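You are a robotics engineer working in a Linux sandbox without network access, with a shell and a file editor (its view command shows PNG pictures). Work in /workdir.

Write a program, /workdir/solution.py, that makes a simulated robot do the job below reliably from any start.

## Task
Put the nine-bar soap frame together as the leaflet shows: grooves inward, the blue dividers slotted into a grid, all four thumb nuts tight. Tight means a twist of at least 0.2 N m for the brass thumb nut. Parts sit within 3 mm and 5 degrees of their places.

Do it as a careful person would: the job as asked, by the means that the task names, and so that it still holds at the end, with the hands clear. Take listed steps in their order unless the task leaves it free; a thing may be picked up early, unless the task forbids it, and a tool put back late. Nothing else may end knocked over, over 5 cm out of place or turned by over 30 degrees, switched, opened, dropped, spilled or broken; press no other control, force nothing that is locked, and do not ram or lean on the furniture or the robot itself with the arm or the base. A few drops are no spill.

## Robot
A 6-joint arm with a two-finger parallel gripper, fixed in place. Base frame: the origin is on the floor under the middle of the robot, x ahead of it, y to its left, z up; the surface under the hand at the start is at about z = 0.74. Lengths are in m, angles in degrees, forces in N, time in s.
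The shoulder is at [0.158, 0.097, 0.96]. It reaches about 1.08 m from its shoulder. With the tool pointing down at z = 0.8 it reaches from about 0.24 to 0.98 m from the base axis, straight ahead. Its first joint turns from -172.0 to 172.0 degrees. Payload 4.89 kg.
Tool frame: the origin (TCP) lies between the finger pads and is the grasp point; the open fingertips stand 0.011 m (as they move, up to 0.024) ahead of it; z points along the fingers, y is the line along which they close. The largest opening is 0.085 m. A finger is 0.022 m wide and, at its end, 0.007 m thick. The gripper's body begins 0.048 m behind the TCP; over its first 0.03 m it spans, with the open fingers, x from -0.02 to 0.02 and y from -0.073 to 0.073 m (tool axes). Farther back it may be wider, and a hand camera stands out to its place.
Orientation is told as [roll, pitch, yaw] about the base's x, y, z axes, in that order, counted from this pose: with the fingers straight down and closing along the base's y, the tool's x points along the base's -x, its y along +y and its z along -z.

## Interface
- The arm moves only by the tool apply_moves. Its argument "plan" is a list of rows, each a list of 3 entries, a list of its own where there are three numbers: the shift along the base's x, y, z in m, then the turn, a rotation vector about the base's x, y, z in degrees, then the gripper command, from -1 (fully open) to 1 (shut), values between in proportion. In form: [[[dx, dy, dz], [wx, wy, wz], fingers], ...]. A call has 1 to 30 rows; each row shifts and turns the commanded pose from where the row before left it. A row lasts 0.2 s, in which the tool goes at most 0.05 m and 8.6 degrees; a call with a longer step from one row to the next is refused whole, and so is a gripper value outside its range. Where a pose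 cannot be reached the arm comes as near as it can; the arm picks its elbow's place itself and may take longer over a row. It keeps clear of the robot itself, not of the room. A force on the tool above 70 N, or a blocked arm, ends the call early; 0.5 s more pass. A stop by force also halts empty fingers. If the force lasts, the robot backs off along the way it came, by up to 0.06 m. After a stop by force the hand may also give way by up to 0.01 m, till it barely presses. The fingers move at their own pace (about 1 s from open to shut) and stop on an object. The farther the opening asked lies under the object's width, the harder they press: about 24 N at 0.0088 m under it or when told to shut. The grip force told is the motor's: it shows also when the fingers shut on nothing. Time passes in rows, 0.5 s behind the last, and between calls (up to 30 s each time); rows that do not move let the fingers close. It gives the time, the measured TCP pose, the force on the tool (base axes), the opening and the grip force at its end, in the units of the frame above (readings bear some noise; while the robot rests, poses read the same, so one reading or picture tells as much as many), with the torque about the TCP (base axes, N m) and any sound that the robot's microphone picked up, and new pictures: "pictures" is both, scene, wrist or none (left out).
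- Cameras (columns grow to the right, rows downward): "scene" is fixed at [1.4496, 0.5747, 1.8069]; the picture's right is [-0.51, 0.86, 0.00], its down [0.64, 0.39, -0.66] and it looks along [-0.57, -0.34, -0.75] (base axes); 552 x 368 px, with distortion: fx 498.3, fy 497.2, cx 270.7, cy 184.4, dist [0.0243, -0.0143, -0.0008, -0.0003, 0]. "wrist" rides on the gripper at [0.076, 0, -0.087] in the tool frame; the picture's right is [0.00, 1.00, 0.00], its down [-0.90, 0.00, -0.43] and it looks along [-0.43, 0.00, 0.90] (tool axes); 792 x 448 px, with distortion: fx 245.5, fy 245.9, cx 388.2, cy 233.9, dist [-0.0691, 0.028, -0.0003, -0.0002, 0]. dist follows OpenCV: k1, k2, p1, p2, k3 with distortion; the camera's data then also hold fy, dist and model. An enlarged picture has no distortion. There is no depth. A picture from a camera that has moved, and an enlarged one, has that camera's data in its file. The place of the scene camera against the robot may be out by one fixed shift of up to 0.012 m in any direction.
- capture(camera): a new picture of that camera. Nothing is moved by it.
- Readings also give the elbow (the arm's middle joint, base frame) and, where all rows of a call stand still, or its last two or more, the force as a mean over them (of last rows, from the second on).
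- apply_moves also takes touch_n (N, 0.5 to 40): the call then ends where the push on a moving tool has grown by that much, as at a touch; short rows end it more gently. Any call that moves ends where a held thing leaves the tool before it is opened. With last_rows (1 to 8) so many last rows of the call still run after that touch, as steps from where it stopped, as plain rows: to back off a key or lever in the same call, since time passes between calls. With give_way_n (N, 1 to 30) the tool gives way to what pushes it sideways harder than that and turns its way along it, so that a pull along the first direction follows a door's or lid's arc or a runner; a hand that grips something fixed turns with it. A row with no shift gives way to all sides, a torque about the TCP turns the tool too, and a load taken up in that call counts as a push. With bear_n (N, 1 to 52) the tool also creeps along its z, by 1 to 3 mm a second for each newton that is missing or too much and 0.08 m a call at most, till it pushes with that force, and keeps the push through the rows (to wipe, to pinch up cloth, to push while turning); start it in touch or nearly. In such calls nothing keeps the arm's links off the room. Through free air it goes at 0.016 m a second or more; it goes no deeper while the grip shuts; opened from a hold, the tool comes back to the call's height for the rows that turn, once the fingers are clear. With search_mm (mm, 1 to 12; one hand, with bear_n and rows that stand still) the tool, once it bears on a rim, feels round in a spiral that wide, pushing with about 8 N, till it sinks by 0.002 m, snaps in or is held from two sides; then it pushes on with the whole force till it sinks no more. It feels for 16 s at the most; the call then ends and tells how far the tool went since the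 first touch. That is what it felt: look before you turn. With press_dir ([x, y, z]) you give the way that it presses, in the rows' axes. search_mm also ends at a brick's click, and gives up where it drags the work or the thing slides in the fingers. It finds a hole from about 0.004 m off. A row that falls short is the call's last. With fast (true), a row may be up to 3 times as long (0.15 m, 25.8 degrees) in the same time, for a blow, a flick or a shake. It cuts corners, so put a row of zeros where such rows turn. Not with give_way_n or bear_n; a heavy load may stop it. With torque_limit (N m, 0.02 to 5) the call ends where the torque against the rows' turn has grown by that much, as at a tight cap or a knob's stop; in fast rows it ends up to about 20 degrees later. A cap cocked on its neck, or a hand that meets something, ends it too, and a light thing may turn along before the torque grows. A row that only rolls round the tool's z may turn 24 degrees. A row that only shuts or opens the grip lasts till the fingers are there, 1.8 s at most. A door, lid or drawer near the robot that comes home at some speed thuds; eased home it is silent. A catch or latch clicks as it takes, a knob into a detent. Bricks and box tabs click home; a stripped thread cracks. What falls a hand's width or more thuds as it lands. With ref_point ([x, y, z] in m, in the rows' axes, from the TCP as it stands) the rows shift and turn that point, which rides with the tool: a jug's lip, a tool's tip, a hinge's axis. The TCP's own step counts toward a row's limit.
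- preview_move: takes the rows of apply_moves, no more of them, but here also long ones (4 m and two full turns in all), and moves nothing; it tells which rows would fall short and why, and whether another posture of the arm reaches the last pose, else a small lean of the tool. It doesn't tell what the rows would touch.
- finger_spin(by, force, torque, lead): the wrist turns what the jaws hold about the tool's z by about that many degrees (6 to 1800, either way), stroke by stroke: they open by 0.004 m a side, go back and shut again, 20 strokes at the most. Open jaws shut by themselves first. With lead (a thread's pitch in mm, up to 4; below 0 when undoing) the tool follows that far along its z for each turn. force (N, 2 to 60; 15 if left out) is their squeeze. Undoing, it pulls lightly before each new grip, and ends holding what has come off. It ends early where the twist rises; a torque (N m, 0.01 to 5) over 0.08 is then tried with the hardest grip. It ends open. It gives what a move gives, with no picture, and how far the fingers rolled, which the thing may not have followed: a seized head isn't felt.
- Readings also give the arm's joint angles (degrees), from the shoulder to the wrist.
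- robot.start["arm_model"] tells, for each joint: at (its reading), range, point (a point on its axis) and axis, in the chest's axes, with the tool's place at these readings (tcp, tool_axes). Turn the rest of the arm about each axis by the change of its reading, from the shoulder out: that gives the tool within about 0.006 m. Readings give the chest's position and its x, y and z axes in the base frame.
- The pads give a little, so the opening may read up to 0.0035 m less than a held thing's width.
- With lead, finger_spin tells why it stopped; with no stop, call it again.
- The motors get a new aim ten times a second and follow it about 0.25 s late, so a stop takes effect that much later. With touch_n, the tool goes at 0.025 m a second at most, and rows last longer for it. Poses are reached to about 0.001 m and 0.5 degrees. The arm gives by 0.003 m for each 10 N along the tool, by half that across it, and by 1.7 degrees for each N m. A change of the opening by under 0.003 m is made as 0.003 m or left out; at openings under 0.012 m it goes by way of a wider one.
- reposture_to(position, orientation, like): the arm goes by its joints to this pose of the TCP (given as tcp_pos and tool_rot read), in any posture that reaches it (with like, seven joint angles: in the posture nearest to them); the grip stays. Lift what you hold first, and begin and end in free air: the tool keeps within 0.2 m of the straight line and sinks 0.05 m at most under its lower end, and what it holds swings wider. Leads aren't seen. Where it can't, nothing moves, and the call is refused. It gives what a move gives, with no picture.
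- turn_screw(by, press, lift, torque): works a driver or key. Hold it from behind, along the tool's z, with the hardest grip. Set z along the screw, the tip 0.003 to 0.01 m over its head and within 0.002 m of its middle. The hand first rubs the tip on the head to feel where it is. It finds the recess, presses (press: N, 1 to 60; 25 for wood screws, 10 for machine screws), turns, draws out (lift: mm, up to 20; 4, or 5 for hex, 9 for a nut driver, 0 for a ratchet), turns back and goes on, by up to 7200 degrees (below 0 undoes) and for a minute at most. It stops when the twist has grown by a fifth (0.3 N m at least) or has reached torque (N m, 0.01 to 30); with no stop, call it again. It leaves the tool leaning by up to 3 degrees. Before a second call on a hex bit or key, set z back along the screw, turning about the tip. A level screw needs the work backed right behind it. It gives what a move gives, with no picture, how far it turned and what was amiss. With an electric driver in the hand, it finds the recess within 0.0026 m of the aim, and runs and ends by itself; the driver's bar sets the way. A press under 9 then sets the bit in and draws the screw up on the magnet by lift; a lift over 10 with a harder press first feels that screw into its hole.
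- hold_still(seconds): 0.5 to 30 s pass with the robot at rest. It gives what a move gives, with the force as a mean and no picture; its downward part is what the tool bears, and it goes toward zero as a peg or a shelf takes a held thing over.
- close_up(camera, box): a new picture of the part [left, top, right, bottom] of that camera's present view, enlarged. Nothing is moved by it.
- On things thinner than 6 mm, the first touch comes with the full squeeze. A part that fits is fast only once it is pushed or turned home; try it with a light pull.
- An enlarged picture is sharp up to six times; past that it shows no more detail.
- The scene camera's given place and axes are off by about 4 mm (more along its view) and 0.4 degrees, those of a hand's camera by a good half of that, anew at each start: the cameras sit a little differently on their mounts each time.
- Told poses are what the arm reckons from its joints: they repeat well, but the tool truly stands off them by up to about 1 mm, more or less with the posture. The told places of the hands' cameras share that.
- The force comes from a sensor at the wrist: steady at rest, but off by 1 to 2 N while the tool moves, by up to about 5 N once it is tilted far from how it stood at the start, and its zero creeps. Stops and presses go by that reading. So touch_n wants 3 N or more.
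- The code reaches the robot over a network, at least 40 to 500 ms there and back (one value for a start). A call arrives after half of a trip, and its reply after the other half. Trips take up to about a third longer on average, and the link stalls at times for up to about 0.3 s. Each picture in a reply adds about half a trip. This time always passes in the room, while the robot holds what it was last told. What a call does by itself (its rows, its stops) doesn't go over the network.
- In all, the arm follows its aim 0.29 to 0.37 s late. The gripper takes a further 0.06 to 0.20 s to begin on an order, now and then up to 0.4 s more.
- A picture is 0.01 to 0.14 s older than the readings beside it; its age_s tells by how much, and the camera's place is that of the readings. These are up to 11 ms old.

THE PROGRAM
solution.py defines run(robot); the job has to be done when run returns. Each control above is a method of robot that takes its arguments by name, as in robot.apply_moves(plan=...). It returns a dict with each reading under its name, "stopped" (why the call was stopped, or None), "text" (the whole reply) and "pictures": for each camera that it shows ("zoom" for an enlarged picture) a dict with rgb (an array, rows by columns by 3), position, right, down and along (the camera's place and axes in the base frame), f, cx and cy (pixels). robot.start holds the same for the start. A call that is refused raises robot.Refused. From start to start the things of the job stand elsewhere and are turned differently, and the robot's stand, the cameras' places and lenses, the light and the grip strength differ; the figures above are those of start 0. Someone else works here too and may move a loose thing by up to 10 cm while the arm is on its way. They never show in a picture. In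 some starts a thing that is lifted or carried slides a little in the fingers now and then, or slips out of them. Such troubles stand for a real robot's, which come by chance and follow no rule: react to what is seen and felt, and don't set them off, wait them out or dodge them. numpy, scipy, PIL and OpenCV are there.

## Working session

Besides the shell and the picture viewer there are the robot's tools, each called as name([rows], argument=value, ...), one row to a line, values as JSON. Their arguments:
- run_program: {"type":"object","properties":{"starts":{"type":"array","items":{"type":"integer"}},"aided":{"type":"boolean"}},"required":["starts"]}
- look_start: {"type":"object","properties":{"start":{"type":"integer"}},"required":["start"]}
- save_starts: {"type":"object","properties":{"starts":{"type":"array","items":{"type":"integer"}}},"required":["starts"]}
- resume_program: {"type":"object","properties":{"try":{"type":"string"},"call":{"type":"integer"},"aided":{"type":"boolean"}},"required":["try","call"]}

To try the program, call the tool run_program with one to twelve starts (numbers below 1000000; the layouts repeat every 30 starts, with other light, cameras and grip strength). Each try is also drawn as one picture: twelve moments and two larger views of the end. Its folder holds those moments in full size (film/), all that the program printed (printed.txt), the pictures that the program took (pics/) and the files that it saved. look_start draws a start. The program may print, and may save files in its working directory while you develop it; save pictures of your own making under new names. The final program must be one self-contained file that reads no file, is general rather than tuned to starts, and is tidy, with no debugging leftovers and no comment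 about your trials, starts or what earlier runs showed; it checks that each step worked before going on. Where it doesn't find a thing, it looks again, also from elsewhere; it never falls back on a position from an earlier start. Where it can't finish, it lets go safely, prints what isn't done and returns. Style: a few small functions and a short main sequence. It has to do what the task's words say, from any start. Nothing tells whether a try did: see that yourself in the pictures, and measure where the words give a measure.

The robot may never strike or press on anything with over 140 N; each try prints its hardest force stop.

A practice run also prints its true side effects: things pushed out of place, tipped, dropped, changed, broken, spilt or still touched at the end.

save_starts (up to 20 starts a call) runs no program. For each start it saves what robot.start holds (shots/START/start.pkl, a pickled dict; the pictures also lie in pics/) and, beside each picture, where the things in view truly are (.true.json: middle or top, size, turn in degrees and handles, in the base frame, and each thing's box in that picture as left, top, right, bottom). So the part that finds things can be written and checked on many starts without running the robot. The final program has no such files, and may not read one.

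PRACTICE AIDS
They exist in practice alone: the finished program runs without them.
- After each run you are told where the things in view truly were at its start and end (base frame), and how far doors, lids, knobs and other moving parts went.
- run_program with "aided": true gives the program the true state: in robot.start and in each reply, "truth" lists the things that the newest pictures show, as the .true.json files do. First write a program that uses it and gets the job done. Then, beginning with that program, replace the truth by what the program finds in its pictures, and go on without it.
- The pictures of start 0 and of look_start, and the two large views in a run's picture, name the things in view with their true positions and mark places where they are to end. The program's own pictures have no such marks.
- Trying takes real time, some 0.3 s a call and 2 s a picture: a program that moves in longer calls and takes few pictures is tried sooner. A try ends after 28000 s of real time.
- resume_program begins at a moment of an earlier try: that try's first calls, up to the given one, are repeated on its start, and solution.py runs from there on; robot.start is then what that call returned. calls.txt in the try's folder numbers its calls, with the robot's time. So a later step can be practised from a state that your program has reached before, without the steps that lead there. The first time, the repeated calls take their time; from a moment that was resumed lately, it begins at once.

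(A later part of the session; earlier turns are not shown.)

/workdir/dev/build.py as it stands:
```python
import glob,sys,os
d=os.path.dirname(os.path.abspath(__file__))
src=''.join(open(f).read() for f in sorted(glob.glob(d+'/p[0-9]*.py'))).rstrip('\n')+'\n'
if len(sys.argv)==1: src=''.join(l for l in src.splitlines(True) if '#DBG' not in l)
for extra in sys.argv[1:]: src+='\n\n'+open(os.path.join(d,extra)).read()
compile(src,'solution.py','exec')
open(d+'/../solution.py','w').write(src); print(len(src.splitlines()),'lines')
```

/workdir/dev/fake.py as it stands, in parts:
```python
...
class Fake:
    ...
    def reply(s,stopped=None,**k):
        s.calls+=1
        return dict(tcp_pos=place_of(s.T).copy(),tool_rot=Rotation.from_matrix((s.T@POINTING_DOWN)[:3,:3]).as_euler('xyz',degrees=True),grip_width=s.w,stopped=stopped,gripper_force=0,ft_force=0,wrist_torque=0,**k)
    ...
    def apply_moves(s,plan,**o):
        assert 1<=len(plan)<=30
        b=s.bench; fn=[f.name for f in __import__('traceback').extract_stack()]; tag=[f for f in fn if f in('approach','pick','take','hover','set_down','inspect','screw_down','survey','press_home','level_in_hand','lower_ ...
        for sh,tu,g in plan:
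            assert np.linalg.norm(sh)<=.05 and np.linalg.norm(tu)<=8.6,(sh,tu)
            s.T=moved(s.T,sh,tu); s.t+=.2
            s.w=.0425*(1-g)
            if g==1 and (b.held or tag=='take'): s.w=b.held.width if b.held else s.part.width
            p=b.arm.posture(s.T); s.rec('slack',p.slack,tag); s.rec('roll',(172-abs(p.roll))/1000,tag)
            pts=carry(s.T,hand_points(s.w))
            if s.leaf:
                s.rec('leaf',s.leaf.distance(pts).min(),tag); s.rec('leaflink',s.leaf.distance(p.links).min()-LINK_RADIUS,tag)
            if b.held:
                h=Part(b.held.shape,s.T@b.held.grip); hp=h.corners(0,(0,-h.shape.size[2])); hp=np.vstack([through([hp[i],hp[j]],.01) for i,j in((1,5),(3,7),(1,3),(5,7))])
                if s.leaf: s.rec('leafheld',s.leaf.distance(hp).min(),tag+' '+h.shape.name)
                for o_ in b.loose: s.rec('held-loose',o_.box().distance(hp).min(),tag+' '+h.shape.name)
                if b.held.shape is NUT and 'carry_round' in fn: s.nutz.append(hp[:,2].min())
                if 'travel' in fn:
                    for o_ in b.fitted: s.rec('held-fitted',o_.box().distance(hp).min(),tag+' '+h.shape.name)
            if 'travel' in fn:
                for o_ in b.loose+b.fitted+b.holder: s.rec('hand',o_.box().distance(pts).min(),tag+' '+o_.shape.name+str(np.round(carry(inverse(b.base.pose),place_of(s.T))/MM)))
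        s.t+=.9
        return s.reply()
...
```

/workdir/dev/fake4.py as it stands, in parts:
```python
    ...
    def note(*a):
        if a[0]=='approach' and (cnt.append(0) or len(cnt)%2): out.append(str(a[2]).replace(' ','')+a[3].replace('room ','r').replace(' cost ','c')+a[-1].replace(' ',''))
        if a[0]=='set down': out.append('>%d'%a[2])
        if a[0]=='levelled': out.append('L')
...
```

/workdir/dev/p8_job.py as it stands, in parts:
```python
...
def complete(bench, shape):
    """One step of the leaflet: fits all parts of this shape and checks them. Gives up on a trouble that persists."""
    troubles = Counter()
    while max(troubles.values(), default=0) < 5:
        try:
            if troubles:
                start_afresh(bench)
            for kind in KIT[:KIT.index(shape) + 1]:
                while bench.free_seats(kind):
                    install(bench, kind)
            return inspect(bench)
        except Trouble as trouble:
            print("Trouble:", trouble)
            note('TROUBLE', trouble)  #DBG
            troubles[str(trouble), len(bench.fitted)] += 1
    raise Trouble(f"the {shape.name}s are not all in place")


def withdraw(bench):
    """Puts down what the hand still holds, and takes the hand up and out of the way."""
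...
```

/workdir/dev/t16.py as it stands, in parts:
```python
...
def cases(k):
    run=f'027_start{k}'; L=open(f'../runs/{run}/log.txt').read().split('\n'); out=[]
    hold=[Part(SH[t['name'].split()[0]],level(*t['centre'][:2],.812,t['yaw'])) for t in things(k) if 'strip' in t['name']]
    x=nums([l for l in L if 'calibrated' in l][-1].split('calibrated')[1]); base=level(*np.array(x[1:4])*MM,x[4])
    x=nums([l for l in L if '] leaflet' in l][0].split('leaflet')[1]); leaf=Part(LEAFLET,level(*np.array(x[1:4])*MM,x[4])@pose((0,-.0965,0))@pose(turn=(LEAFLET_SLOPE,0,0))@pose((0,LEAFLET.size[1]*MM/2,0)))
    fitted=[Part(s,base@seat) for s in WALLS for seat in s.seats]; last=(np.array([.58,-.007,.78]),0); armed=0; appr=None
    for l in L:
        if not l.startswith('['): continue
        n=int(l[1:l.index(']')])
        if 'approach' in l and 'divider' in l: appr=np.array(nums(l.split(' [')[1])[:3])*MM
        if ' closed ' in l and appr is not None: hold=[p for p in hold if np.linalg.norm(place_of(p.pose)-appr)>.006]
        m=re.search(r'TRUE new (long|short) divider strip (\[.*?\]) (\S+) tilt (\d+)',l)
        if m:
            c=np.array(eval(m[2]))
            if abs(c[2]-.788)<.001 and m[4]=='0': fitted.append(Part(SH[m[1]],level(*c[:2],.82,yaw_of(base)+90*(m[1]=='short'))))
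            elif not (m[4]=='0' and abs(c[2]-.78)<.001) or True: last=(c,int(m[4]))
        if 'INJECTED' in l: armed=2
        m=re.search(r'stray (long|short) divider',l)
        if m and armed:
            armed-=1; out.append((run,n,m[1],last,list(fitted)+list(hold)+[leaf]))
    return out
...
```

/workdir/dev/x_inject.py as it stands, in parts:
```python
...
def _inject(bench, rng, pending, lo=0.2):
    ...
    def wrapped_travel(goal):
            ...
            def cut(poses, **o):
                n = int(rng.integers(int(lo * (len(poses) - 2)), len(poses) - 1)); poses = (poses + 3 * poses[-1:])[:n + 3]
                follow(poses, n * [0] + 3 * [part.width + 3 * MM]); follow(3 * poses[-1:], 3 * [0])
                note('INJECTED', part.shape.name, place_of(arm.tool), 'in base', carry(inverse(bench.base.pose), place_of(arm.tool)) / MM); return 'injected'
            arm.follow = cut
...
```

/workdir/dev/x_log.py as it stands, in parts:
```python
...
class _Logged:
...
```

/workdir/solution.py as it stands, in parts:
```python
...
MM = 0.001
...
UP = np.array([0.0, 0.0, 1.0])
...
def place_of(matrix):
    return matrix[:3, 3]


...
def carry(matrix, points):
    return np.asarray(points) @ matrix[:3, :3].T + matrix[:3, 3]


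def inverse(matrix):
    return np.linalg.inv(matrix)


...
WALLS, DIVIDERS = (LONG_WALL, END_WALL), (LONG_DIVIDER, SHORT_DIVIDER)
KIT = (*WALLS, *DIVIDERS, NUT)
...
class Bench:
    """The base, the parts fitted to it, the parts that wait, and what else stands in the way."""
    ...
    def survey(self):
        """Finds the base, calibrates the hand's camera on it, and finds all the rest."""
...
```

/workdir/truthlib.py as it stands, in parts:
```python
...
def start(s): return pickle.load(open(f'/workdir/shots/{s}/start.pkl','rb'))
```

View /workdir/pics/m.png

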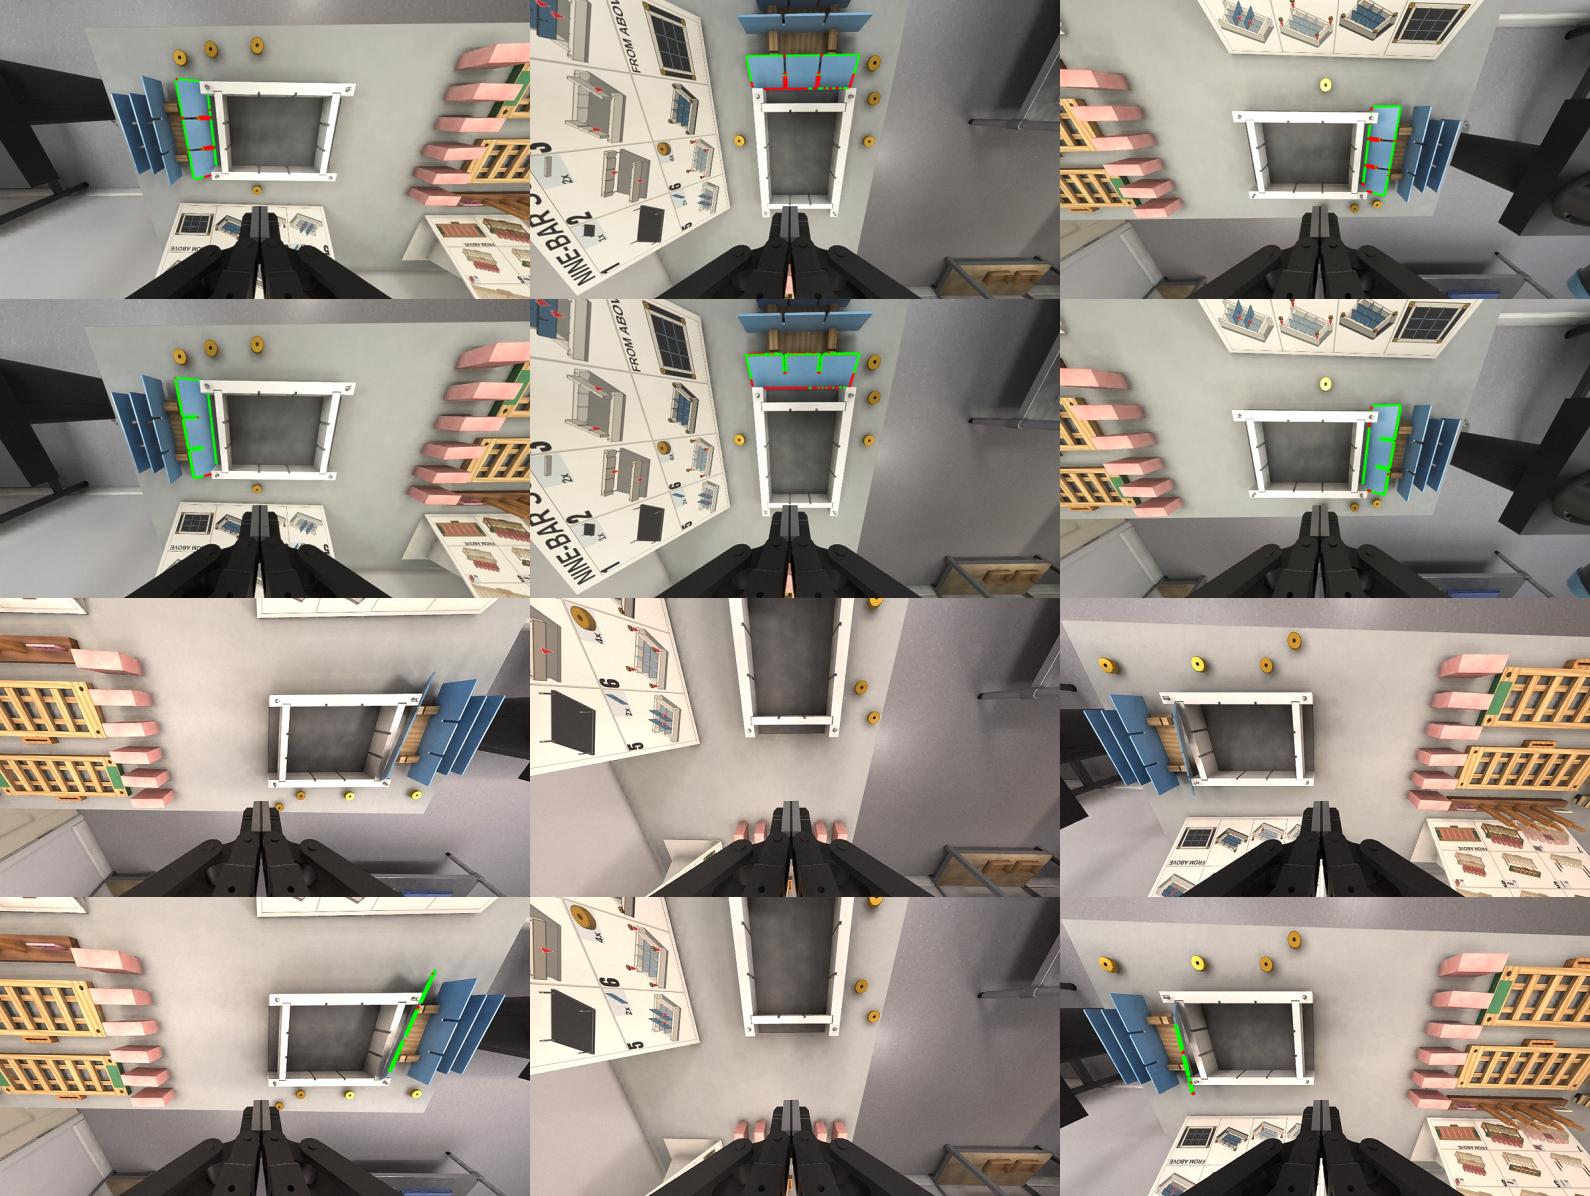

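```bash
cd /workdir/dev; cat > x_inject2.py <<'E'
import traceback as _tb
def _arm_drops(bench, rng, pending):
    arm, travel, rise_to = bench.arm, bench.travel, bench.arm.rise_to
    def cutter(part, lo):
        follow = arm.follow
        def cut(poses, **o):
            n = int(rng.integers(int(lo * (len(poses) - 2)), len(poses) - 1)); poses = (poses + 3 * poses[-1:])[:n + 3]
            follow(poses, n * [0] + 3 * [part.width + 3 * MM]); follow(3 * poses[-1:], 3 * [0])
            note('INJECTED', part.shape.name, place_of(arm.tool), 'in base', carry(inverse(bench.base.pose), place_of(arm.tool)) / MM); return 'injected'
        return cut
    def due(where):
        part = bench.held
        if part and (part.shape, where) in pending:
            pending.remove((part.shape, where)); return part
    def wrapped_travel(goal):
        if 'hover' in [f.name for f in _tb.extract_stack()] and (part := due('way')):
            arm.follow = cutter(part, 0.1)
            try: travel(goal)
            finally: del arm.follow
        travel(goal)
    def wrapped_rise(height, step=0.04):
        if _tb.extract_stack()[-2].name == 'take' and (part := due('lift')):
            arm.follow = cutter(part, 0.8)
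            try: return rise_to(height, step)
            finally: del arm.follow
        rise_to(height, step)
    bench.travel, arm.rise_to = wrapped_travel, wrapped_rise
def run(robot):
    rng = np.random.default_rng(int(abs(robot.start['tcp_pos'][0]) * 1e4) + 5)
    bench = Bench(_Logged(robot)); bench.survey(); pending = []; _arm_drops(bench, rng, pending)
    free = bench.free_seats; given_up = []
    bench.free_seats = lambda shape: [] if shape in given_up else free(shape)
    afresh = start_afresh; count = [0]
    def capped(bench):
        count[0] += 1
        if count[0] > 5: raise StopIteration
        afresh(bench)
    globals()['start_afresh'] = capped
    for shape in KIT:
        count[0] = 0
        if shape in DIVIDERS and shape not in given_up: pending.append((shape, rng.choice(['lift', 'way'])))
        try: complete(bench, shape); note('DONE', shape.name, bench.arm.reply['time_s'])
        except (Trouble, StopIteration) as t:
            note('GAVE UP', t); print('GAVE UP', shape.name, t); withdraw(bench); bench.held = None
            if shape not in DIVIDERS: break
            given_up += DIVIDERS
    withdraw(bench)
E
sed -i 's/print("Trouble:", trouble)/print("Trouble:", trouble)/' p8_job.py
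export OMP_NUM_THREADS=1 OPENBLAS_NUM_THREADS=1; time python3 fake.py 0 9 16 21 | cut -c1-300; python3 build.py x_log.py x_inject2.py; cat >> ../solution.py <<'E'
_print = print
def print(*a, **k):
    if k or not str(a[0]).startswith('Trouble'): _print(*a, **k)
E
```

```text
0 t=612 n=210 lw lw(0,8,6)r20c11 lw ew ew ld ld sd sd tn tn tn tn nutz mean 35 max 50
9 t=627 n=213 lw(0,-20,0)r9c22 lw(30,-36,12)r9c48 lw ew ('dragged', np.float64(0.03999617420600742)) ew ld ld sd sd tn tn tn tn nutz mean 49 max 100
      slack 2(set_down)
16 t=609 n=213 lw lw ew ew(0,-8,-6)r6c14 ew ld ld sd sd tn tn tn tn nutz mean 33 max 40
21 t=587 n=201 lw lw ew ew ld ld sd sd tn tn tn tn nutz mean 33 max 40
1984 lines
real	0m21.473s
user	0m38.290s
sys	0m0.112s
```

run_program(starts=[43,44,45,48,50,52,53,54,55,56,57,59], aided=true)

```text
start 43: the program ran to its end; ended at 1767 s after 497 calls; force stops 0; side effects: none; picture: runs/029_start43/film.png
truly, at the start (base frame, m): frame base middle [0.69, -0.003, 0.779], turned 180.0 degrees; long wall middle [0.89, 0.002, 0.765], turned 90.0 degrees; end wall middle [0.756, -0.155, 0.765], turned -8.0 degrees; long divider strip middle [0.481, -0.048, 0.78], turned -83.0 degrees; short divider strip middle [0.415, -0.056, 0.78], turned -83.0 degrees; long wall middle [0.965, 0.013, 0.765], turned -96.0 degrees; end wall middle [0.822, -0.228, 0.765], turned 174.0 degrees; long divider strip middle [0.448, -0.052, 0.78], turned -83.0 degrees; short divider strip middle [0.381, -0.06, 0.78], turned -83.0 degrees; brass thumb nut middle [0.779, 0.149, 0.748], turned 96.0 degrees; brass thumb nut middle [0.843, 0.141, 0.748], turned 144.0 degrees; brass thumb nut middle [0.694, 0.144, 0.748], turned 129.0 degrees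; brass thumb nut middle [0.514, 0.133, 0.748], turned -135.0 degrees; divider holder middle [0.431, -0.054, 0.752], turned -173.0 degrees
truly, at the end (base frame, m): frame base middle [0.69, -0.003, 0.779], turned -180.0 degrees; long wall middle [0.691, -0.091, 0.781], turned 0.0 degrees; end wall middle [0.804, -0.003, 0.781], turned 90.0 degrees; long divider strip middle [0.691, 0.023, 0.788], turned 0.0 degrees; short divider strip middle [0.656, -0.003, 0.788], turned -90.0 degrees; long wall middle [0.691, 0.085, 0.781], turned 180.0 degrees; end wall middle [0.579, -0.003, 0.781], turned -90.0 degrees; long divider strip middle [0.691, -0.029, 0.788], turned -180.0 degrees; short divider strip middle [0.494, 0.025, 0.741], turned -85.0 degrees; brass thumb nut middle [0.821, 0.085, 0.814], turned 70.0 degrees; brass thumb nut middle [0.821, -0.091, 0.814], turned 94.0 degrees; brass thumb nut middle [0.559, -0.091, 0.814], turned 68.0 degrees; brass thumb nut middle [0.559, 0.085, 0.814], turned -166.0 degrees; divider holder middle [0.402, -0.054, 0.752], turned -175.0 degrees; leaflet middle [0.664, -0.367, 0.873], turned -178.0 degrees
GAVE UP short divider the short dividers are not all in place

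start 44: the program ran to its end; ended at 1965 s after 597 calls; force stops 0; side effects: none; picture: runs/029_start44/film.png
truly, at the start (base frame, m): frame base middle [0.729, 0.095, 0.779], turned -177.0 degrees; long wall middle [0.941, 0.14, 0.765], turned 96.0 degrees; end wall middle [0.879, -0.072, 0.765], turned 4.0 degrees; long divider strip middle [0.524, 0.105, 0.78], turned -85.0 degrees; short divider strip middle [0.457, 0.099, 0.78], turned -85.0 degrees; long wall middle [1.047, 0.104, 0.765], turned 70.0 degrees; end wall middle [0.694, -0.068, 0.765], turned -9.0 degrees; long divider strip middle [0.49, 0.102, 0.78], turned -85.0 degrees; short divider strip middle [0.423, 0.096, 0.78], turned -85.0 degrees; brass thumb nut middle [0.551, 0.25, 0.748], turned -63.0 degrees; brass thumb nut middle [0.825, 0.263, 0.748], turned -61.0 degrees; brass thumb nut middle [0.682, 0.268, 0.748], turned 80.0 degrees; brass thumb nut middle [0.73, 0.257, 0.748], turned 96.0 degrees; divider holder middle [0.473, 0.1, 0.752], turned -175.0 degrees
truly, at the end (base frame, m): frame base middle [0.729, 0.095, 0.779], turned -177.0 degrees; long wall middle [0.732, 0.007, 0.781], turned 3.0 degrees; end wall middle [0.841, 0.102, 0.781], turned 92.0 degrees; long divider strip middle [0.728, 0.123, 0.788], turned 3.0 degrees; short divider strip middle [0.694, 0.095, 0.788], turned 92.0 degrees; long wall middle [0.725, 0.184, 0.781], turned -177.0 degrees; end wall middle [0.616, 0.092, 0.781], turned -88.0 degrees; long divider strip middle [0.73, 0.071, 0.788], turned -177.0 degrees; short divider strip middle [0.764, 0.099, 0.788], turned 92.0 degrees; brass thumb nut middle [0.594, 0.177, 0.814], turned -94.0 degrees; brass thumb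 nut middle [0.863, 0.013, 0.814], turned -106.0 degrees; brass thumb nut middle [0.602, 0.001, 0.814], turned -42.0 degrees; brass thumb nut middle [0.855, 0.189, 0.814], turned 54.0 degrees; divider holder middle [0.474, 0.1, 0.752], turned -175.0 degrees; leaflet middle [0.678, -0.246, 0.873], turned -170.0 degrees

start 45: the program ran to its end; ended at 2172 s after 650 calls; force stops 0; side effects: none; picture: runs/029_start45/film.png
truly, at the start (base frame, m): frame base middle [0.782, 0.005, 0.779], turned -178.0 degrees; long wall middle [1.01, 0.029, 0.765], turned 90.0 degrees; end wall middle [0.893, -0.137, 0.765], turned 6.0 degrees; long divider strip middle [0.586, -0.015, 0.78], turned -87.0 degrees; short divider strip middle [0.52, -0.019, 0.78], turned -87.0 degrees; long wall middle [1.098, 0.017, 0.765], turned 95.0 degrees; end wall middle [0.763, -0.2, 0.765], turned -175.0 degrees; long divider strip middle [0.552, -0.017, 0.78], turned -87.0 degrees; short divider strip middle [0.486, -0.02, 0.78], turned -87.0 degrees; brass thumb nut middle [0.936, 0.157, 0.748], turned -115.0 degrees; brass thumb nut middle [0.733, 0.167, 0.748], turned 43.0 degrees; brass thumb nut middle [0.865, 0.163, 0.748], turned -64.0 degrees; brass thumb nut middle [0.642, 0.146, 0.748], turned -22.0 degrees; divider holder middle [0.535, -0.018, 0.752], turned -177.0 degrees
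truly, at the end (base frame, m): frame base middle [0.781, 0.005, 0.779], turned -178.0 degrees; long wall middle [0.785, -0.084, 0.781], turned 2.0 degrees; end wall middle [0.894, 0.007, 0.781], turned 92.0 degrees; long divider strip middle [0.782, -0.023, 0.788], turned 2.0 degrees; short divider strip middle [0.746, 0.002, 0.788], turned -88.0 degrees; long wall middle [0.778, 0.093, 0.781], turned -178.0 degrees; end wall middle [0.668, -0.001, 0.781], turned -88.0 degrees; long divider strip middle [0.78, 0.029, 0.788], turned -178.0 degrees; short divider strip middle [0.816, 0.004, 0.788], turned 92.0 degrees; brass thumb nut middle [0.915, -0.079, 0.814], turned -151.0 degrees; brass thumb nut middle [0.653, -0.087, 0.814], turned 21.0 degrees; brass thumb nut middle [0.909, 0.097, 0.814], turned -97.0 degrees; brass thumb nut middle [0.647, 0.089, 0.814], turned -52.0 degrees; divider holder middle [0.534, -0.027, 0.752], turned 179.0 degrees; leaflet middle [0.871, -0.348, 0.873], turned -176.0 degrees

start 48: the program ran to its end; ended at 1542 s after 410 calls; force stops 0; side effects: none; picture: runs/029_start48/film.png
truly, at the start (base frame, m): frame base middle [0.419, 0.606, 0.779], turned -6.0 degrees; long wall middle [0.207, 0.584, 0.765], turned -96.0 degrees; end wall middle [0.266, 0.764, 0.765], turned -178.0 degrees; long divider strip middle [0.613, 0.651, 0.78], turned 89.0 degrees; short divider strip middle [0.68, 0.649, 0.78], turned 89.0 degrees; long wall middle [0.13, 0.61, 0.765], turned -95.0 degrees; end wall middle [0.475, 0.778, 0.765], turned 0.0 degrees; long divider strip middle [0.647, 0.65, 0.78], turned 89.0 degrees; short divider strip middle [0.714, 0.648, 0.78], turned 89.0 degrees; brass thumb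 nut middle [0.074, 0.673, 0.748], turned 6.0 degrees; brass thumb nut middle [0.398, 0.438, 0.748], turned 139.0 degrees; brass thumb nut middle [0.558, 0.433, 0.748], turned -138.0 degrees; brass thumb nut middle [0.506, 0.44, 0.748], turned 99.0 degrees
truly, at the end (base frame, m): frame base middle [0.419, 0.605, 0.779], turned -6.0 degrees; long wall middle [0.427, 0.692, 0.781], turned 174.0 degrees; end wall middle [0.307, 0.615, 0.781], turned -96.0 degrees; long divider strip middle [0.586, 0.634, 0.778], turned 79.0 degrees; short divider strip middle [0.685, 0.647, 0.78], turned 88.0 degrees; long wall middle [0.411, 0.517, 0.781], turned -6.0 degrees; end wall middle [0.531, 0.594, 0.781], turned 85.0 degrees; long divider strip middle [0.653, 0.648, 0.78], turned 88.0 degrees; short divider strip middle [0.721, 0.646, 0.78], turned 88.0 degrees; brass thumb nut middle [0.297, 0.705, 0.814], turned -45.0 degrees; brass thumb nut middle [0.28, 0.53, 0.814], turned 126.0 degrees; brass thumb nut middle [0.54, 0.505, 0.814], turned -169.0 degrees; brass thumb nut middle [0.557, 0.68, 0.814], turned 82.0 degrees; divider holder middle [0.67, 0.648, 0.752], turned -2.0 degrees; leaflet middle [0.364, 0.959, 0.873], turned 3.0 degrees
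GAVE UP long divider

start 50: the program ran to its end; ended at 1797 s after 527 calls; force stops 0; side effects: none; picture: runs/029_start50/film.png
truly, at the start (base frame, m): frame base middle [0.75, -0.075, 0.779], turned 171.0 degrees; long wall middle [0.94, -0.048, 0.765], turned 90.0 degrees; end wall middle [0.825, -0.253, 0.765], turned 165.0 degrees; long divider strip middle [0.53, -0.058, 0.78], turned -88.0 degrees; short divider strip middle [0.463, -0.06, 0.78], turned -88.0 degrees; long wall middle [1.024, -0.11, 0.765], turned -70.0 degrees; end wall middle [0.593, -0.279, 0.765], turned -172.0 degrees; long divider strip middle [0.496, -0.059, 0.78], turned -88.0 degrees; short divider strip middle [0.429, -0.062, 0.78], turned -88.0 degrees; brass thumb nut middle [0.752, 0.109, 0.748], turned -82.0 degrees; brass thumb nut middle [0.594, 0.116, 0.748], turned -12.0 degrees; brass thumb nut middle [0.705, 0.114, 0.748], turned 14.0 degrees; brass thumb nut middle [0.525, 0.11, 0.748], turned -158.0 degrees; divider holder middle [0.479, -0.06, 0.752], turned -178.0 degrees
truly, at the end (base frame, m): frame base middle [0.75, -0.075, 0.779], turned 171.0 degrees; long wall middle [0.737, -0.162, 0.781], turned -9.0 degrees; end wall middle [0.64, -0.057, 0.781], turned -99.0 degrees; long divider strip middle [0.756, -0.049, 0.788], turned -9.0 degrees; short divider strip middle [0.717, -0.07, 0.788], turned -99.0 degrees; long wall middle [0.765, 0.011, 0.781], turned 171.0 degrees; end wall middle [0.862, -0.094, 0.781], turned 81.0 degrees; long divider strip middle [0.747, -0.101, 0.788], turned 171.0 degrees; short divider strip middle [0.786, -0.081, 0.788], turned -99.0 degrees; brass thumb nut middle [0.866, -0.183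, 0.814], turned 156.0 degrees; brass thumb nut middle [0.635, 0.033, 0.814], turned -27.0 degrees; brass thumb nut middle [0.894, -0.009, 0.814], turned 35.0 degrees; brass thumb nut middle [0.607, -0.141, 0.814], turned 171.0 degrees; leaflet middle [0.76, -0.423, 0.873], turned 177.0 degrees; divider holder middle [0.485, -0.059, 0.752], turned -177.0 degrees; rose clay soap bar middle [1.179, -0.09, 0.77], turned -178.0 degrees

start 52: the program ran to its end; ended at 1596 s after 440 calls; force stops 0; side effects: none; picture: runs/029_start52/film.png
truly, at the start (base frame, m): frame base middle [0.692, -0.055, 0.779], turned -180.0 degrees; long wall middle [0.89, -0.048, 0.765], turned 90.0 degrees; end wall middle [0.81, -0.246, 0.765], turned 14.0 degrees; long divider strip middle [0.511, -0.03, 0.78], turned -89.0 degrees; short divider strip middle [0.444, -0.031, 0.78], turned -89.0 degrees; long wall middle [0.984, -0.083, 0.765], turned -96.0 degrees; end wall middle [0.47, -0.214, 0.765], turned -7.0 degrees; long divider strip middle [0.477, -0.031, 0.78], turned -89.0 degrees; short divider strip middle [0.41, -0.032, 0.78], turned -89.0 degrees; brass thumb nut middle [0.646, 0.1, 0.748], turned -86.0 degrees; brass thumb nut middle [0.646, -0.226, 0.748], turned -80.0 degrees; brass thumb nut middle [0.44, 0.115, 0.748], turned -99.0 degrees; brass thumb nut middle [0.755, 0.096, 0.748], turned 161.0 degrees; divider holder middle [0.46, -0.031, 0.752], turned -179.0 degrees
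truly, at the end (base frame, m): frame base middle [0.692, -0.055, 0.779], turned -180.0 degrees; long wall middle [0.692, -0.143, 0.781], turned 0.0 degrees; end wall middle [0.58, -0.056, 0.781], turned -90.0 degrees; long divider strip middle [0.693, -0.03, 0.788], turned -180.0 degrees; short divider strip middle [0.658, -0.056, 0.788], turned -90.0 degrees; long wall middle [0.692, 0.033, 0.781], turned -180.0 degrees; end wall middle [0.805, -0.055, 0.781], turned 90.0 degrees; long divider strip middle [0.693, -0.082, 0.788], turned -180.0 degrees; short divider strip middle [0.727, -0.055, 0.788], turned -90.0 degrees; brass thumb nut middle [0.561, -0.144, 0.814], turned -128.0 degrees; brass thumb nut middle [0.823, -0.142, 0.814], turned -71.0 degrees; brass thumb nut middle [0.56, 0.032, 0.814], turned -118.0 degrees; brass thumb nut middle [0.822, 0.034, 0.814], turned 121.0 degrees; divider holder middle [0.463, -0.031, 0.752], turned -178.0 degrees; leaflet middle [0.724, -0.397, 0.873], turned -178.0 degrees

start 53: the program ran to its end; ended at 1733 s after 498 calls; force stops 0; side effects: none; picture: runs/029_start53/film.png
truly, at the start (base frame, m): frame base middle [0.69, -0.003, 0.779], turned 180.0 degrees; long wall middle [0.892, 0.0, 0.765], turned 85.0 degrees; end wall middle [0.821, -0.186, 0.765], turned 172.0 degrees; long divider strip middle [0.5, 0.039, 0.78], turned -92.0 degrees; short divider strip middle [0.433, 0.041, 0.78], turned -92.0 degrees; long wall middle [0.988, 0.002, 0.765], turned -101.0 degrees; end wall middle [0.458, -0.182, 0.765], turned 29.0 degrees; long divider strip middle [0.466, 0.04, 0.78], turned -92.0 degrees; short divider strip middle [0.399, 0.043, 0.78], turned -92.0 degrees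; brass thumb nut middle [0.574, 0.137, 0.748], turned 119.0 degrees; brass thumb nut middle [0.727, 0.149, 0.748], turned 38.0 degrees; brass thumb nut middle [0.63, 0.136, 0.748], turned -152.0 degrees; brass thumb nut middle [0.568, 0.187, 0.748], turned 74.0 degrees; divider holder middle [0.449, 0.041, 0.752], turned 178.0 degrees; leaflet middle [0.654, -0.36, 0.873], turned 176.0 degrees
truly, at the end (base frame, m): frame base middle [0.69, -0.003, 0.779], turned -180.0 degrees; long wall middle [0.691, -0.091, 0.781], turned 0.0 degrees; end wall middle [0.579, -0.003, 0.781], turned -90.0 degrees; long divider strip middle [0.692, -0.029, 0.788], turned -180.0 degrees; short divider strip middle [0.656, -0.003, 0.788], turned -90.0 degrees; long wall middle [0.691, 0.086, 0.781], turned -180.0 degrees; end wall middle [0.804, -0.003, 0.781], turned 90.0 degrees; long divider strip middle [0.692, 0.024, 0.788], turned 0.0 degrees; short divider strip middle [0.726, -0.003, 0.788], turned -90.0 degrees; brass thumb nut middle [0.893, 0.0, 0.753], turned -180.0 degrees; brass thumb nut middle [0.821, 0.085, 0.814], turned 3.0 degrees; brass thumb nut middle [0.559, -0.091, 0.814], turned 93.0 degrees; brass thumb nut middle [0.559, 0.085, 0.814], turned -27.0 degrees; divider holder middle [0.453, 0.04, 0.752], turned 178.0 degrees; leaflet middle [0.654, -0.36, 0.873], turned 176.0 degrees
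GAVE UP thumb nut the thumb nuts are not all in place

start 54: the program crashed; ended at 42 s after 21 calls; force stops 0; side effects: none; picture: runs/029_start54/film.png
truly, at the start (base frame, m): frame base middle [0.749, -0.032, 0.779], turned 176.0 degrees; long wall middle [0.94, 0.002, 0.765], turned 90.0 degrees; end wall middle [0.898, -0.178, 0.765], turned 180.0 degrees; long divider strip middle [0.557, -0.006, 0.78], turned -87.0 degrees; short divider strip middle [0.491, -0.009, 0.78], turned -87.0 degrees; long wall middle [1.012, 0.017, 0.765], turned 81.0 degrees; end wall middle [0.495, -0.176, 0.765], turned 11.0 degrees; long divider strip middle [0.523, -0.007, 0.78], turned -87.0 degrees; short divider strip middle [0.457, -0.011, 0.78], turned -87.0 degrees; brass thumb nut middle [0.602, 0.108, 0.748], turned 173.0 degrees; brass thumb nut middle [0.661, 0.162, 0.748], turned -67.0 degrees; brass thumb nut middle [0.425, 0.123, 0.748], turned 175.0 degrees; brass thumb nut middle [0.841, 0.153, 0.748], turned -90.0 degrees; divider holder middle [0.506, -0.008, 0.752], turned -177.0 degrees
truly, at the end (base frame, m): frame base middle [0.749, -0.032, 0.779], turned 176.0 degrees; long wall middle [0.94, 0.002, 0.765], turned 90.0 degrees; end wall middle [0.898, -0.178, 0.765], turned 180.0 degrees; long divider strip middle [0.557, -0.006, 0.78], turned -87.0 degrees; short divider strip middle [0.491, -0.009, 0.78], turned -87.0 degrees; long wall middle [1.012, 0.017, 0.765], turned 81.0 degrees; end wall middle [0.495, -0.176, 0.765], turned 11.0 degrees; long divider strip middle [0.523, -0.007, 0.78], turned -87.0 degrees; short divider strip middle [0.457, -0.011, 0.78], turned -87.0 degrees; brass thumb nut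 middle [0.602, 0.108, 0.748], turned 173.0 degrees; brass thumb nut middle [0.661, 0.162, 0.748], turned -67.0 degrees; brass thumb nut middle [0.425, 0.123, 0.748], turned 175.0 degrees; brass thumb nut middle [0.841, 0.153, 0.748], turned -90.0 degrees; leaflet middle [0.672, -0.34, 0.873], turned -173.0 degrees
Traceback (most recent call last):
  File "solution.py", line 1967, in run
    bench = Bench(_Logged(robot)); bench.survey(); pending = []; _arm_drops(bench, rng, pending)
                                   ~~~~~~~~~~~~^^
  File "solution.py", line 1279, in survey
    if (views := self.find_base()) and self.calibrate(views):
                 ~~~~~~~~~~~~~~^^
  File "solution.py", line 1258, in find_base
    views = self.overview()
  File "solution.py", line 1247, in overview
    return self.looks_from([(0, 0, 90), (0, 0, 0), (0, 0, -90)], OVER_LEAFLET_Z, points, centre)
           ~~~~~~~~~~~~~~~^^^^^^^^^^^^^^^^^^^^^^^^^^^^^^^^^^^^^^^^^^^^^^^^^^^^^^^^^^^^^^^^^^^^^^
  File "solution.py", line 1242, in looks_from
    self.travel(self.arm.within_reach(hand_down((*carry(base, (x, y, 0))[:2], z), yaw_of(base) + yaw)))
    ~~~~~~~~~~~^^^^^^^^^^^^^^^^^^^^^^^^^^^^^^^^^^^^^^^^^^^^^^^^^^^^^^^^^^^^^^^^^^^^^^^^^^^^^^^^^^^^^^^^
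  File "solution.py", line 1224, in travel
    raise Trouble(f"the arm was stopped on its way: {stopped}")
<run_path>.Trouble: the arm was stopped on its way: stopped in row 9: the arm was blocked; the commanded pose is now the measured one

start 55: the program ran to its end; ended at 1969 s after 523 calls; force stops 0; side effects: none; picture: runs/029_start55/film.png
truly, at the start (base frame, m): frame base middle [0.769, 0.018, 0.779], turned -179.0 degrees; long wall middle [1.077, 0.081, 0.765], turned 77.0 degrees; end wall middle [0.985, -0.168, 0.765], turned -7.0 degrees; long divider strip middle [0.549, 0.054, 0.78], turned -88.0 degrees; short divider strip middle [0.482, 0.051, 0.78], turned -88.0 degrees; long wall middle [0.999, 0.039, 0.765], turned 87.0 degrees; end wall middle [0.53, -0.114, 0.765], turned -179.0 degrees; long divider strip middle [0.515, 0.053, 0.78], turned -88.0 degrees; short divider strip middle [0.448, 0.05, 0.78], turned -88.0 degrees; brass thumb nut middle [0.606, 0.167, 0.748], turned 90.0 degrees; brass thumb nut middle [0.697, -0.134, 0.748], turned 140.0 degrees; brass thumb nut middle [0.767, 0.207, 0.748], turned -84.0 degrees; brass thumb nut middle [0.673, 0.231, 0.748], turned -82.0 degrees
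truly, at the end (base frame, m): frame base middle [0.769, 0.018, 0.779], turned -179.0 degrees; long wall middle [0.768, 0.106, 0.781], turned -179.0 degrees; end wall middle [0.882, 0.02, 0.781], turned 91.0 degrees; long divider strip middle [0.592, 0.018, 0.741], turned -89.0 degrees; short divider strip middle [0.476, 0.051, 0.78], turned -89.0 degrees; long wall middle [0.772, -0.07, 0.781], turned 1.0 degrees; end wall middle [0.657, 0.016, 0.781], turned -89.0 degrees; long divider strip middle [0.771, -0.008, 0.788], turned -179.0 degrees; short divider strip middle [0.444, 0.05, 0.78], turned -89.0 degrees; brass thumb nut middle [0.64, -0.073, 0.814], turned 35.0 degrees; brass thumb nut middle [0.902, -0.067, 0.814], turned 115.0 degrees; brass thumb nut middle [0.636, 0.103, 0.814], turned -167.0 degrees; brass thumb nut middle [0.898, 0.108, 0.814], turned -128.0 degrees; leaflet middle [0.773, -0.317, 0.873], turned 179.0 degrees; divider holder middle [0.493, 0.051, 0.752], turned -179.0 degrees; rose clay soap bar middle [1.179, 0.01, 0.77], turned -178.0 degrees
GAVE UP long divider

start 56: the program ran to its end; ended at 1823 s after 580 calls; force stops 0; side effects: none; picture: runs/029_start56/film.png
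truly, at the start (base frame, m): frame base middle [0.742, -0.011, 0.779], turned -177.0 degrees; long wall middle [0.964, 0.0, 0.765], turned 82.0 degrees; end wall middle [0.834, -0.205, 0.765], turned -2.0 degrees; long divider strip middle [0.555, 0.007, 0.78], turned -91.0 degrees; short divider strip middle [0.488, 0.008, 0.78], turned -91.0 degrees; long wall middle [1.069, -0.049, 0.765], turned -99.0 degrees; end wall middle [0.59, -0.165, 0.765], turned 4.0 degrees; long divider strip middle [0.521, 0.008, 0.78], turned -91.0 degrees; short divider strip middle [0.454, 0.008, 0.78], turned -91.0 degrees; brass thumb nut middle [0.948, 0.189, 0.748], turned 176.0 degrees; brass thumb nut middle [0.809, 0.161, 0.748], turned -63.0 degrees; brass thumb nut middle [0.736, 0.14, 0.748], turned -174.0 degrees; brass thumb nut middle [0.552, 0.156, 0.748], turned -177.0 degrees; divider holder middle [0.504, 0.008, 0.752], turned 179.0 degrees
truly, at the end (base frame, m): frame base middle [0.742, -0.011, 0.779], turned -177.0 degrees; long wall middle [0.748, -0.099, 0.781], turned 4.0 degrees; end wall middle [0.856, -0.004, 0.781], turned 93.0 degrees; long divider strip middle [0.743, 0.014, 0.788], turned 4.0 degrees; short divider strip middle [0.709, -0.014, 0.788], turned -87.0 degrees; long wall middle [0.738, 0.077, 0.781], turned -176.0 degrees; end wall middle [0.631, -0.02, 0.781], turned -86.0 degrees; long divider strip middle [0.745, -0.038, 0.788], turned -176.0 degrees; short divider strip middle [0.404, 0.012, 0.741], turned -89.0 degrees; brass thumb nut middle [0.878, -0.091, 0.814], turned 120.0 degrees; brass thumb nut middle [0.868, 0.085, 0.814], turned -92.0 degrees; brass thumb nut middle [0.617, -0.107, 0.814], turned 121.0 degrees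; brass thumb nut middle [0.606, 0.069, 0.814], turned 173.0 degrees; divider holder middle [0.502, 0.008, 0.752], turned -180.0 degrees; leaflet middle [0.7, -0.345, 0.873], turned 178.0 degrees
GAVE UP short divider

start 57: the program ran to its end; ended at 1604 s after 438 calls; force stops 0; side effects: none; picture: runs/029_start57/film.png
truly, at the start (base frame, m): frame base middle [0.808, -0.015, 0.779], turned -178.0 degrees; long wall middle [0.994, -0.013, 0.765], turned 92.0 degrees; end wall middle [0.824, -0.201, 0.765], turned -174.0 degrees; long divider strip middle [0.603, -0.032, 0.78], turned -81.0 degrees; short divider strip middle [0.537, -0.043, 0.78], turned -81.0 degrees; long wall middle [1.055, -0.147, 0.765], turned -86.0 degrees; end wall middle [0.626, -0.219, 0.765], turned -178.0 degrees; long divider strip middle [0.57, -0.038, 0.78], turned -81.0 degrees; short divider strip middle [0.504, -0.048, 0.78], turned -81.0 degrees; brass thumb nut middle [0.966, 0.181, 0.748], turned 134.0 degrees; brass thumb nut middle [0.898, 0.139, 0.748], turned -107.0 degrees; brass thumb nut middle [0.787, 0.149, 0.748], turned -153.0 degrees; brass thumb nut middle [0.527, 0.101, 0.748], turned 178.0 degrees; divider holder middle [0.553, -0.04, 0.752], turned -171.0 degrees
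truly, at the end (base frame, m): frame base middle [0.808, -0.015, 0.779], turned -178.0 degrees; long wall middle [0.812, -0.103, 0.781], turned 2.0 degrees; end wall middle [0.922, -0.011, 0.781], turned 92.0 degrees; long divider strip middle [0.809, 0.012, 0.788], turned 2.0 degrees; short divider strip middle [0.844, -0.013, 0.788], turned -88.0 degrees; long wall middle [0.806, 0.074, 0.781], turned -178.0 degrees; end wall middle [0.697, -0.019, 0.781], turned -88.0 degrees; long divider strip middle [0.811, -0.041, 0.788], turned 2.0 degrees; short divider strip middle [0.775, -0.015, 0.788], turned -88.0 degrees; brass thumb nut middle [0.68, -0.108, 0.814], turned 66.0 degrees; brass thumb nut middle [0.936, 0.078, 0.814], turned -134.0 degrees; brass thumb nut middle [0.942, -0.098, 0.814], turned 159.0 degrees; brass thumb nut middle [0.674, 0.068, 0.814], turned 150.0 degrees; divider holder middle [0.558, -0.039, 0.752], turned -170.0 degrees; leaflet middle [0.769, -0.358, 0.873], turned -176.0 degrees; rose clay soap bar middle [1.229, -0.04, 0.77], turned -178.0 degrees

start 59: the program ran to its end; ended at 1647 s after 451 calls; force stops 0; side effects: none; picture: runs/029_start59/film.png
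truly, at the start (base frame, m): frame base middle [0.742, -0.059, 0.779], turned 176.0 degrees; long wall middle [0.95, -0.042, 0.765], turned 88.0 degrees; end wall middle [0.864, -0.228, 0.765], turned -9.0 degrees; long divider strip middle [0.519, -0.078, 0.78], turned -89.0 degrees; short divider strip middle [0.452, -0.079, 0.78], turned -89.0 degrees; long wall middle [0.999, -0.099, 0.765], turned 89.0 degrees; end wall middle [0.556, -0.222, 0.765], turned 172.0 degrees; long divider strip middle [0.485, -0.079, 0.78], turned -89.0 degrees; short divider strip middle [0.418, -0.08, 0.78], turned -89.0 degrees; brass thumb nut middle [0.663, 0.084, 0.748], turned 138.0 degrees; brass thumb nut middle [0.77, 0.082, 0.748], turned -82.0 degrees; brass thumb nut middle [0.515, 0.114, 0.748], turned -175.0 degrees; brass thumb nut middle [0.819, 0.114, 0.748], turned 25.0 degrees; leaflet middle [0.662, -0.403, 0.873], turned 179.0 degrees; divider holder middle [0.468, -0.079, 0.752], turned -179.0 degrees
truly, at the end (base frame, m): frame base middle [0.742, -0.059, 0.779], turned 176.0 degrees; long wall middle [0.736, -0.146, 0.781], turned -4.0 degrees; end wall middle [0.855, -0.067, 0.781], turned 86.0 degrees; long divider strip middle [0.744, -0.033, 0.788], turned -4.0 degrees; short divider strip middle [0.777, -0.061, 0.788], turned -94.0 degrees; long wall middle [0.748, 0.029, 0.781], turned 176.0 degrees; end wall middle [0.63, -0.051, 0.781], turned -94.0 degrees; long divider strip middle [0.741, -0.085, 0.788], turned -4.0 degrees; short divider strip middle [0.707, -0.057, 0.788], turned -94.0 degrees; brass thumb nut middle [0.867, -0.156, 0.814], turned 84.0 degrees; brass thumb nut middle [0.605, -0.138, 0.814], turned -134.0 degrees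; brass thumb nut middle [0.617, 0.038, 0.814], turned 144.0 degrees; brass thumb nut middle [0.879, 0.02, 0.814], turned -49.0 degrees; divider holder middle [0.471, -0.079, 0.752], turned -179.0 degrees; leaflet middle [0.662, -0.403, 0.873], turned 179.0 degrees
```

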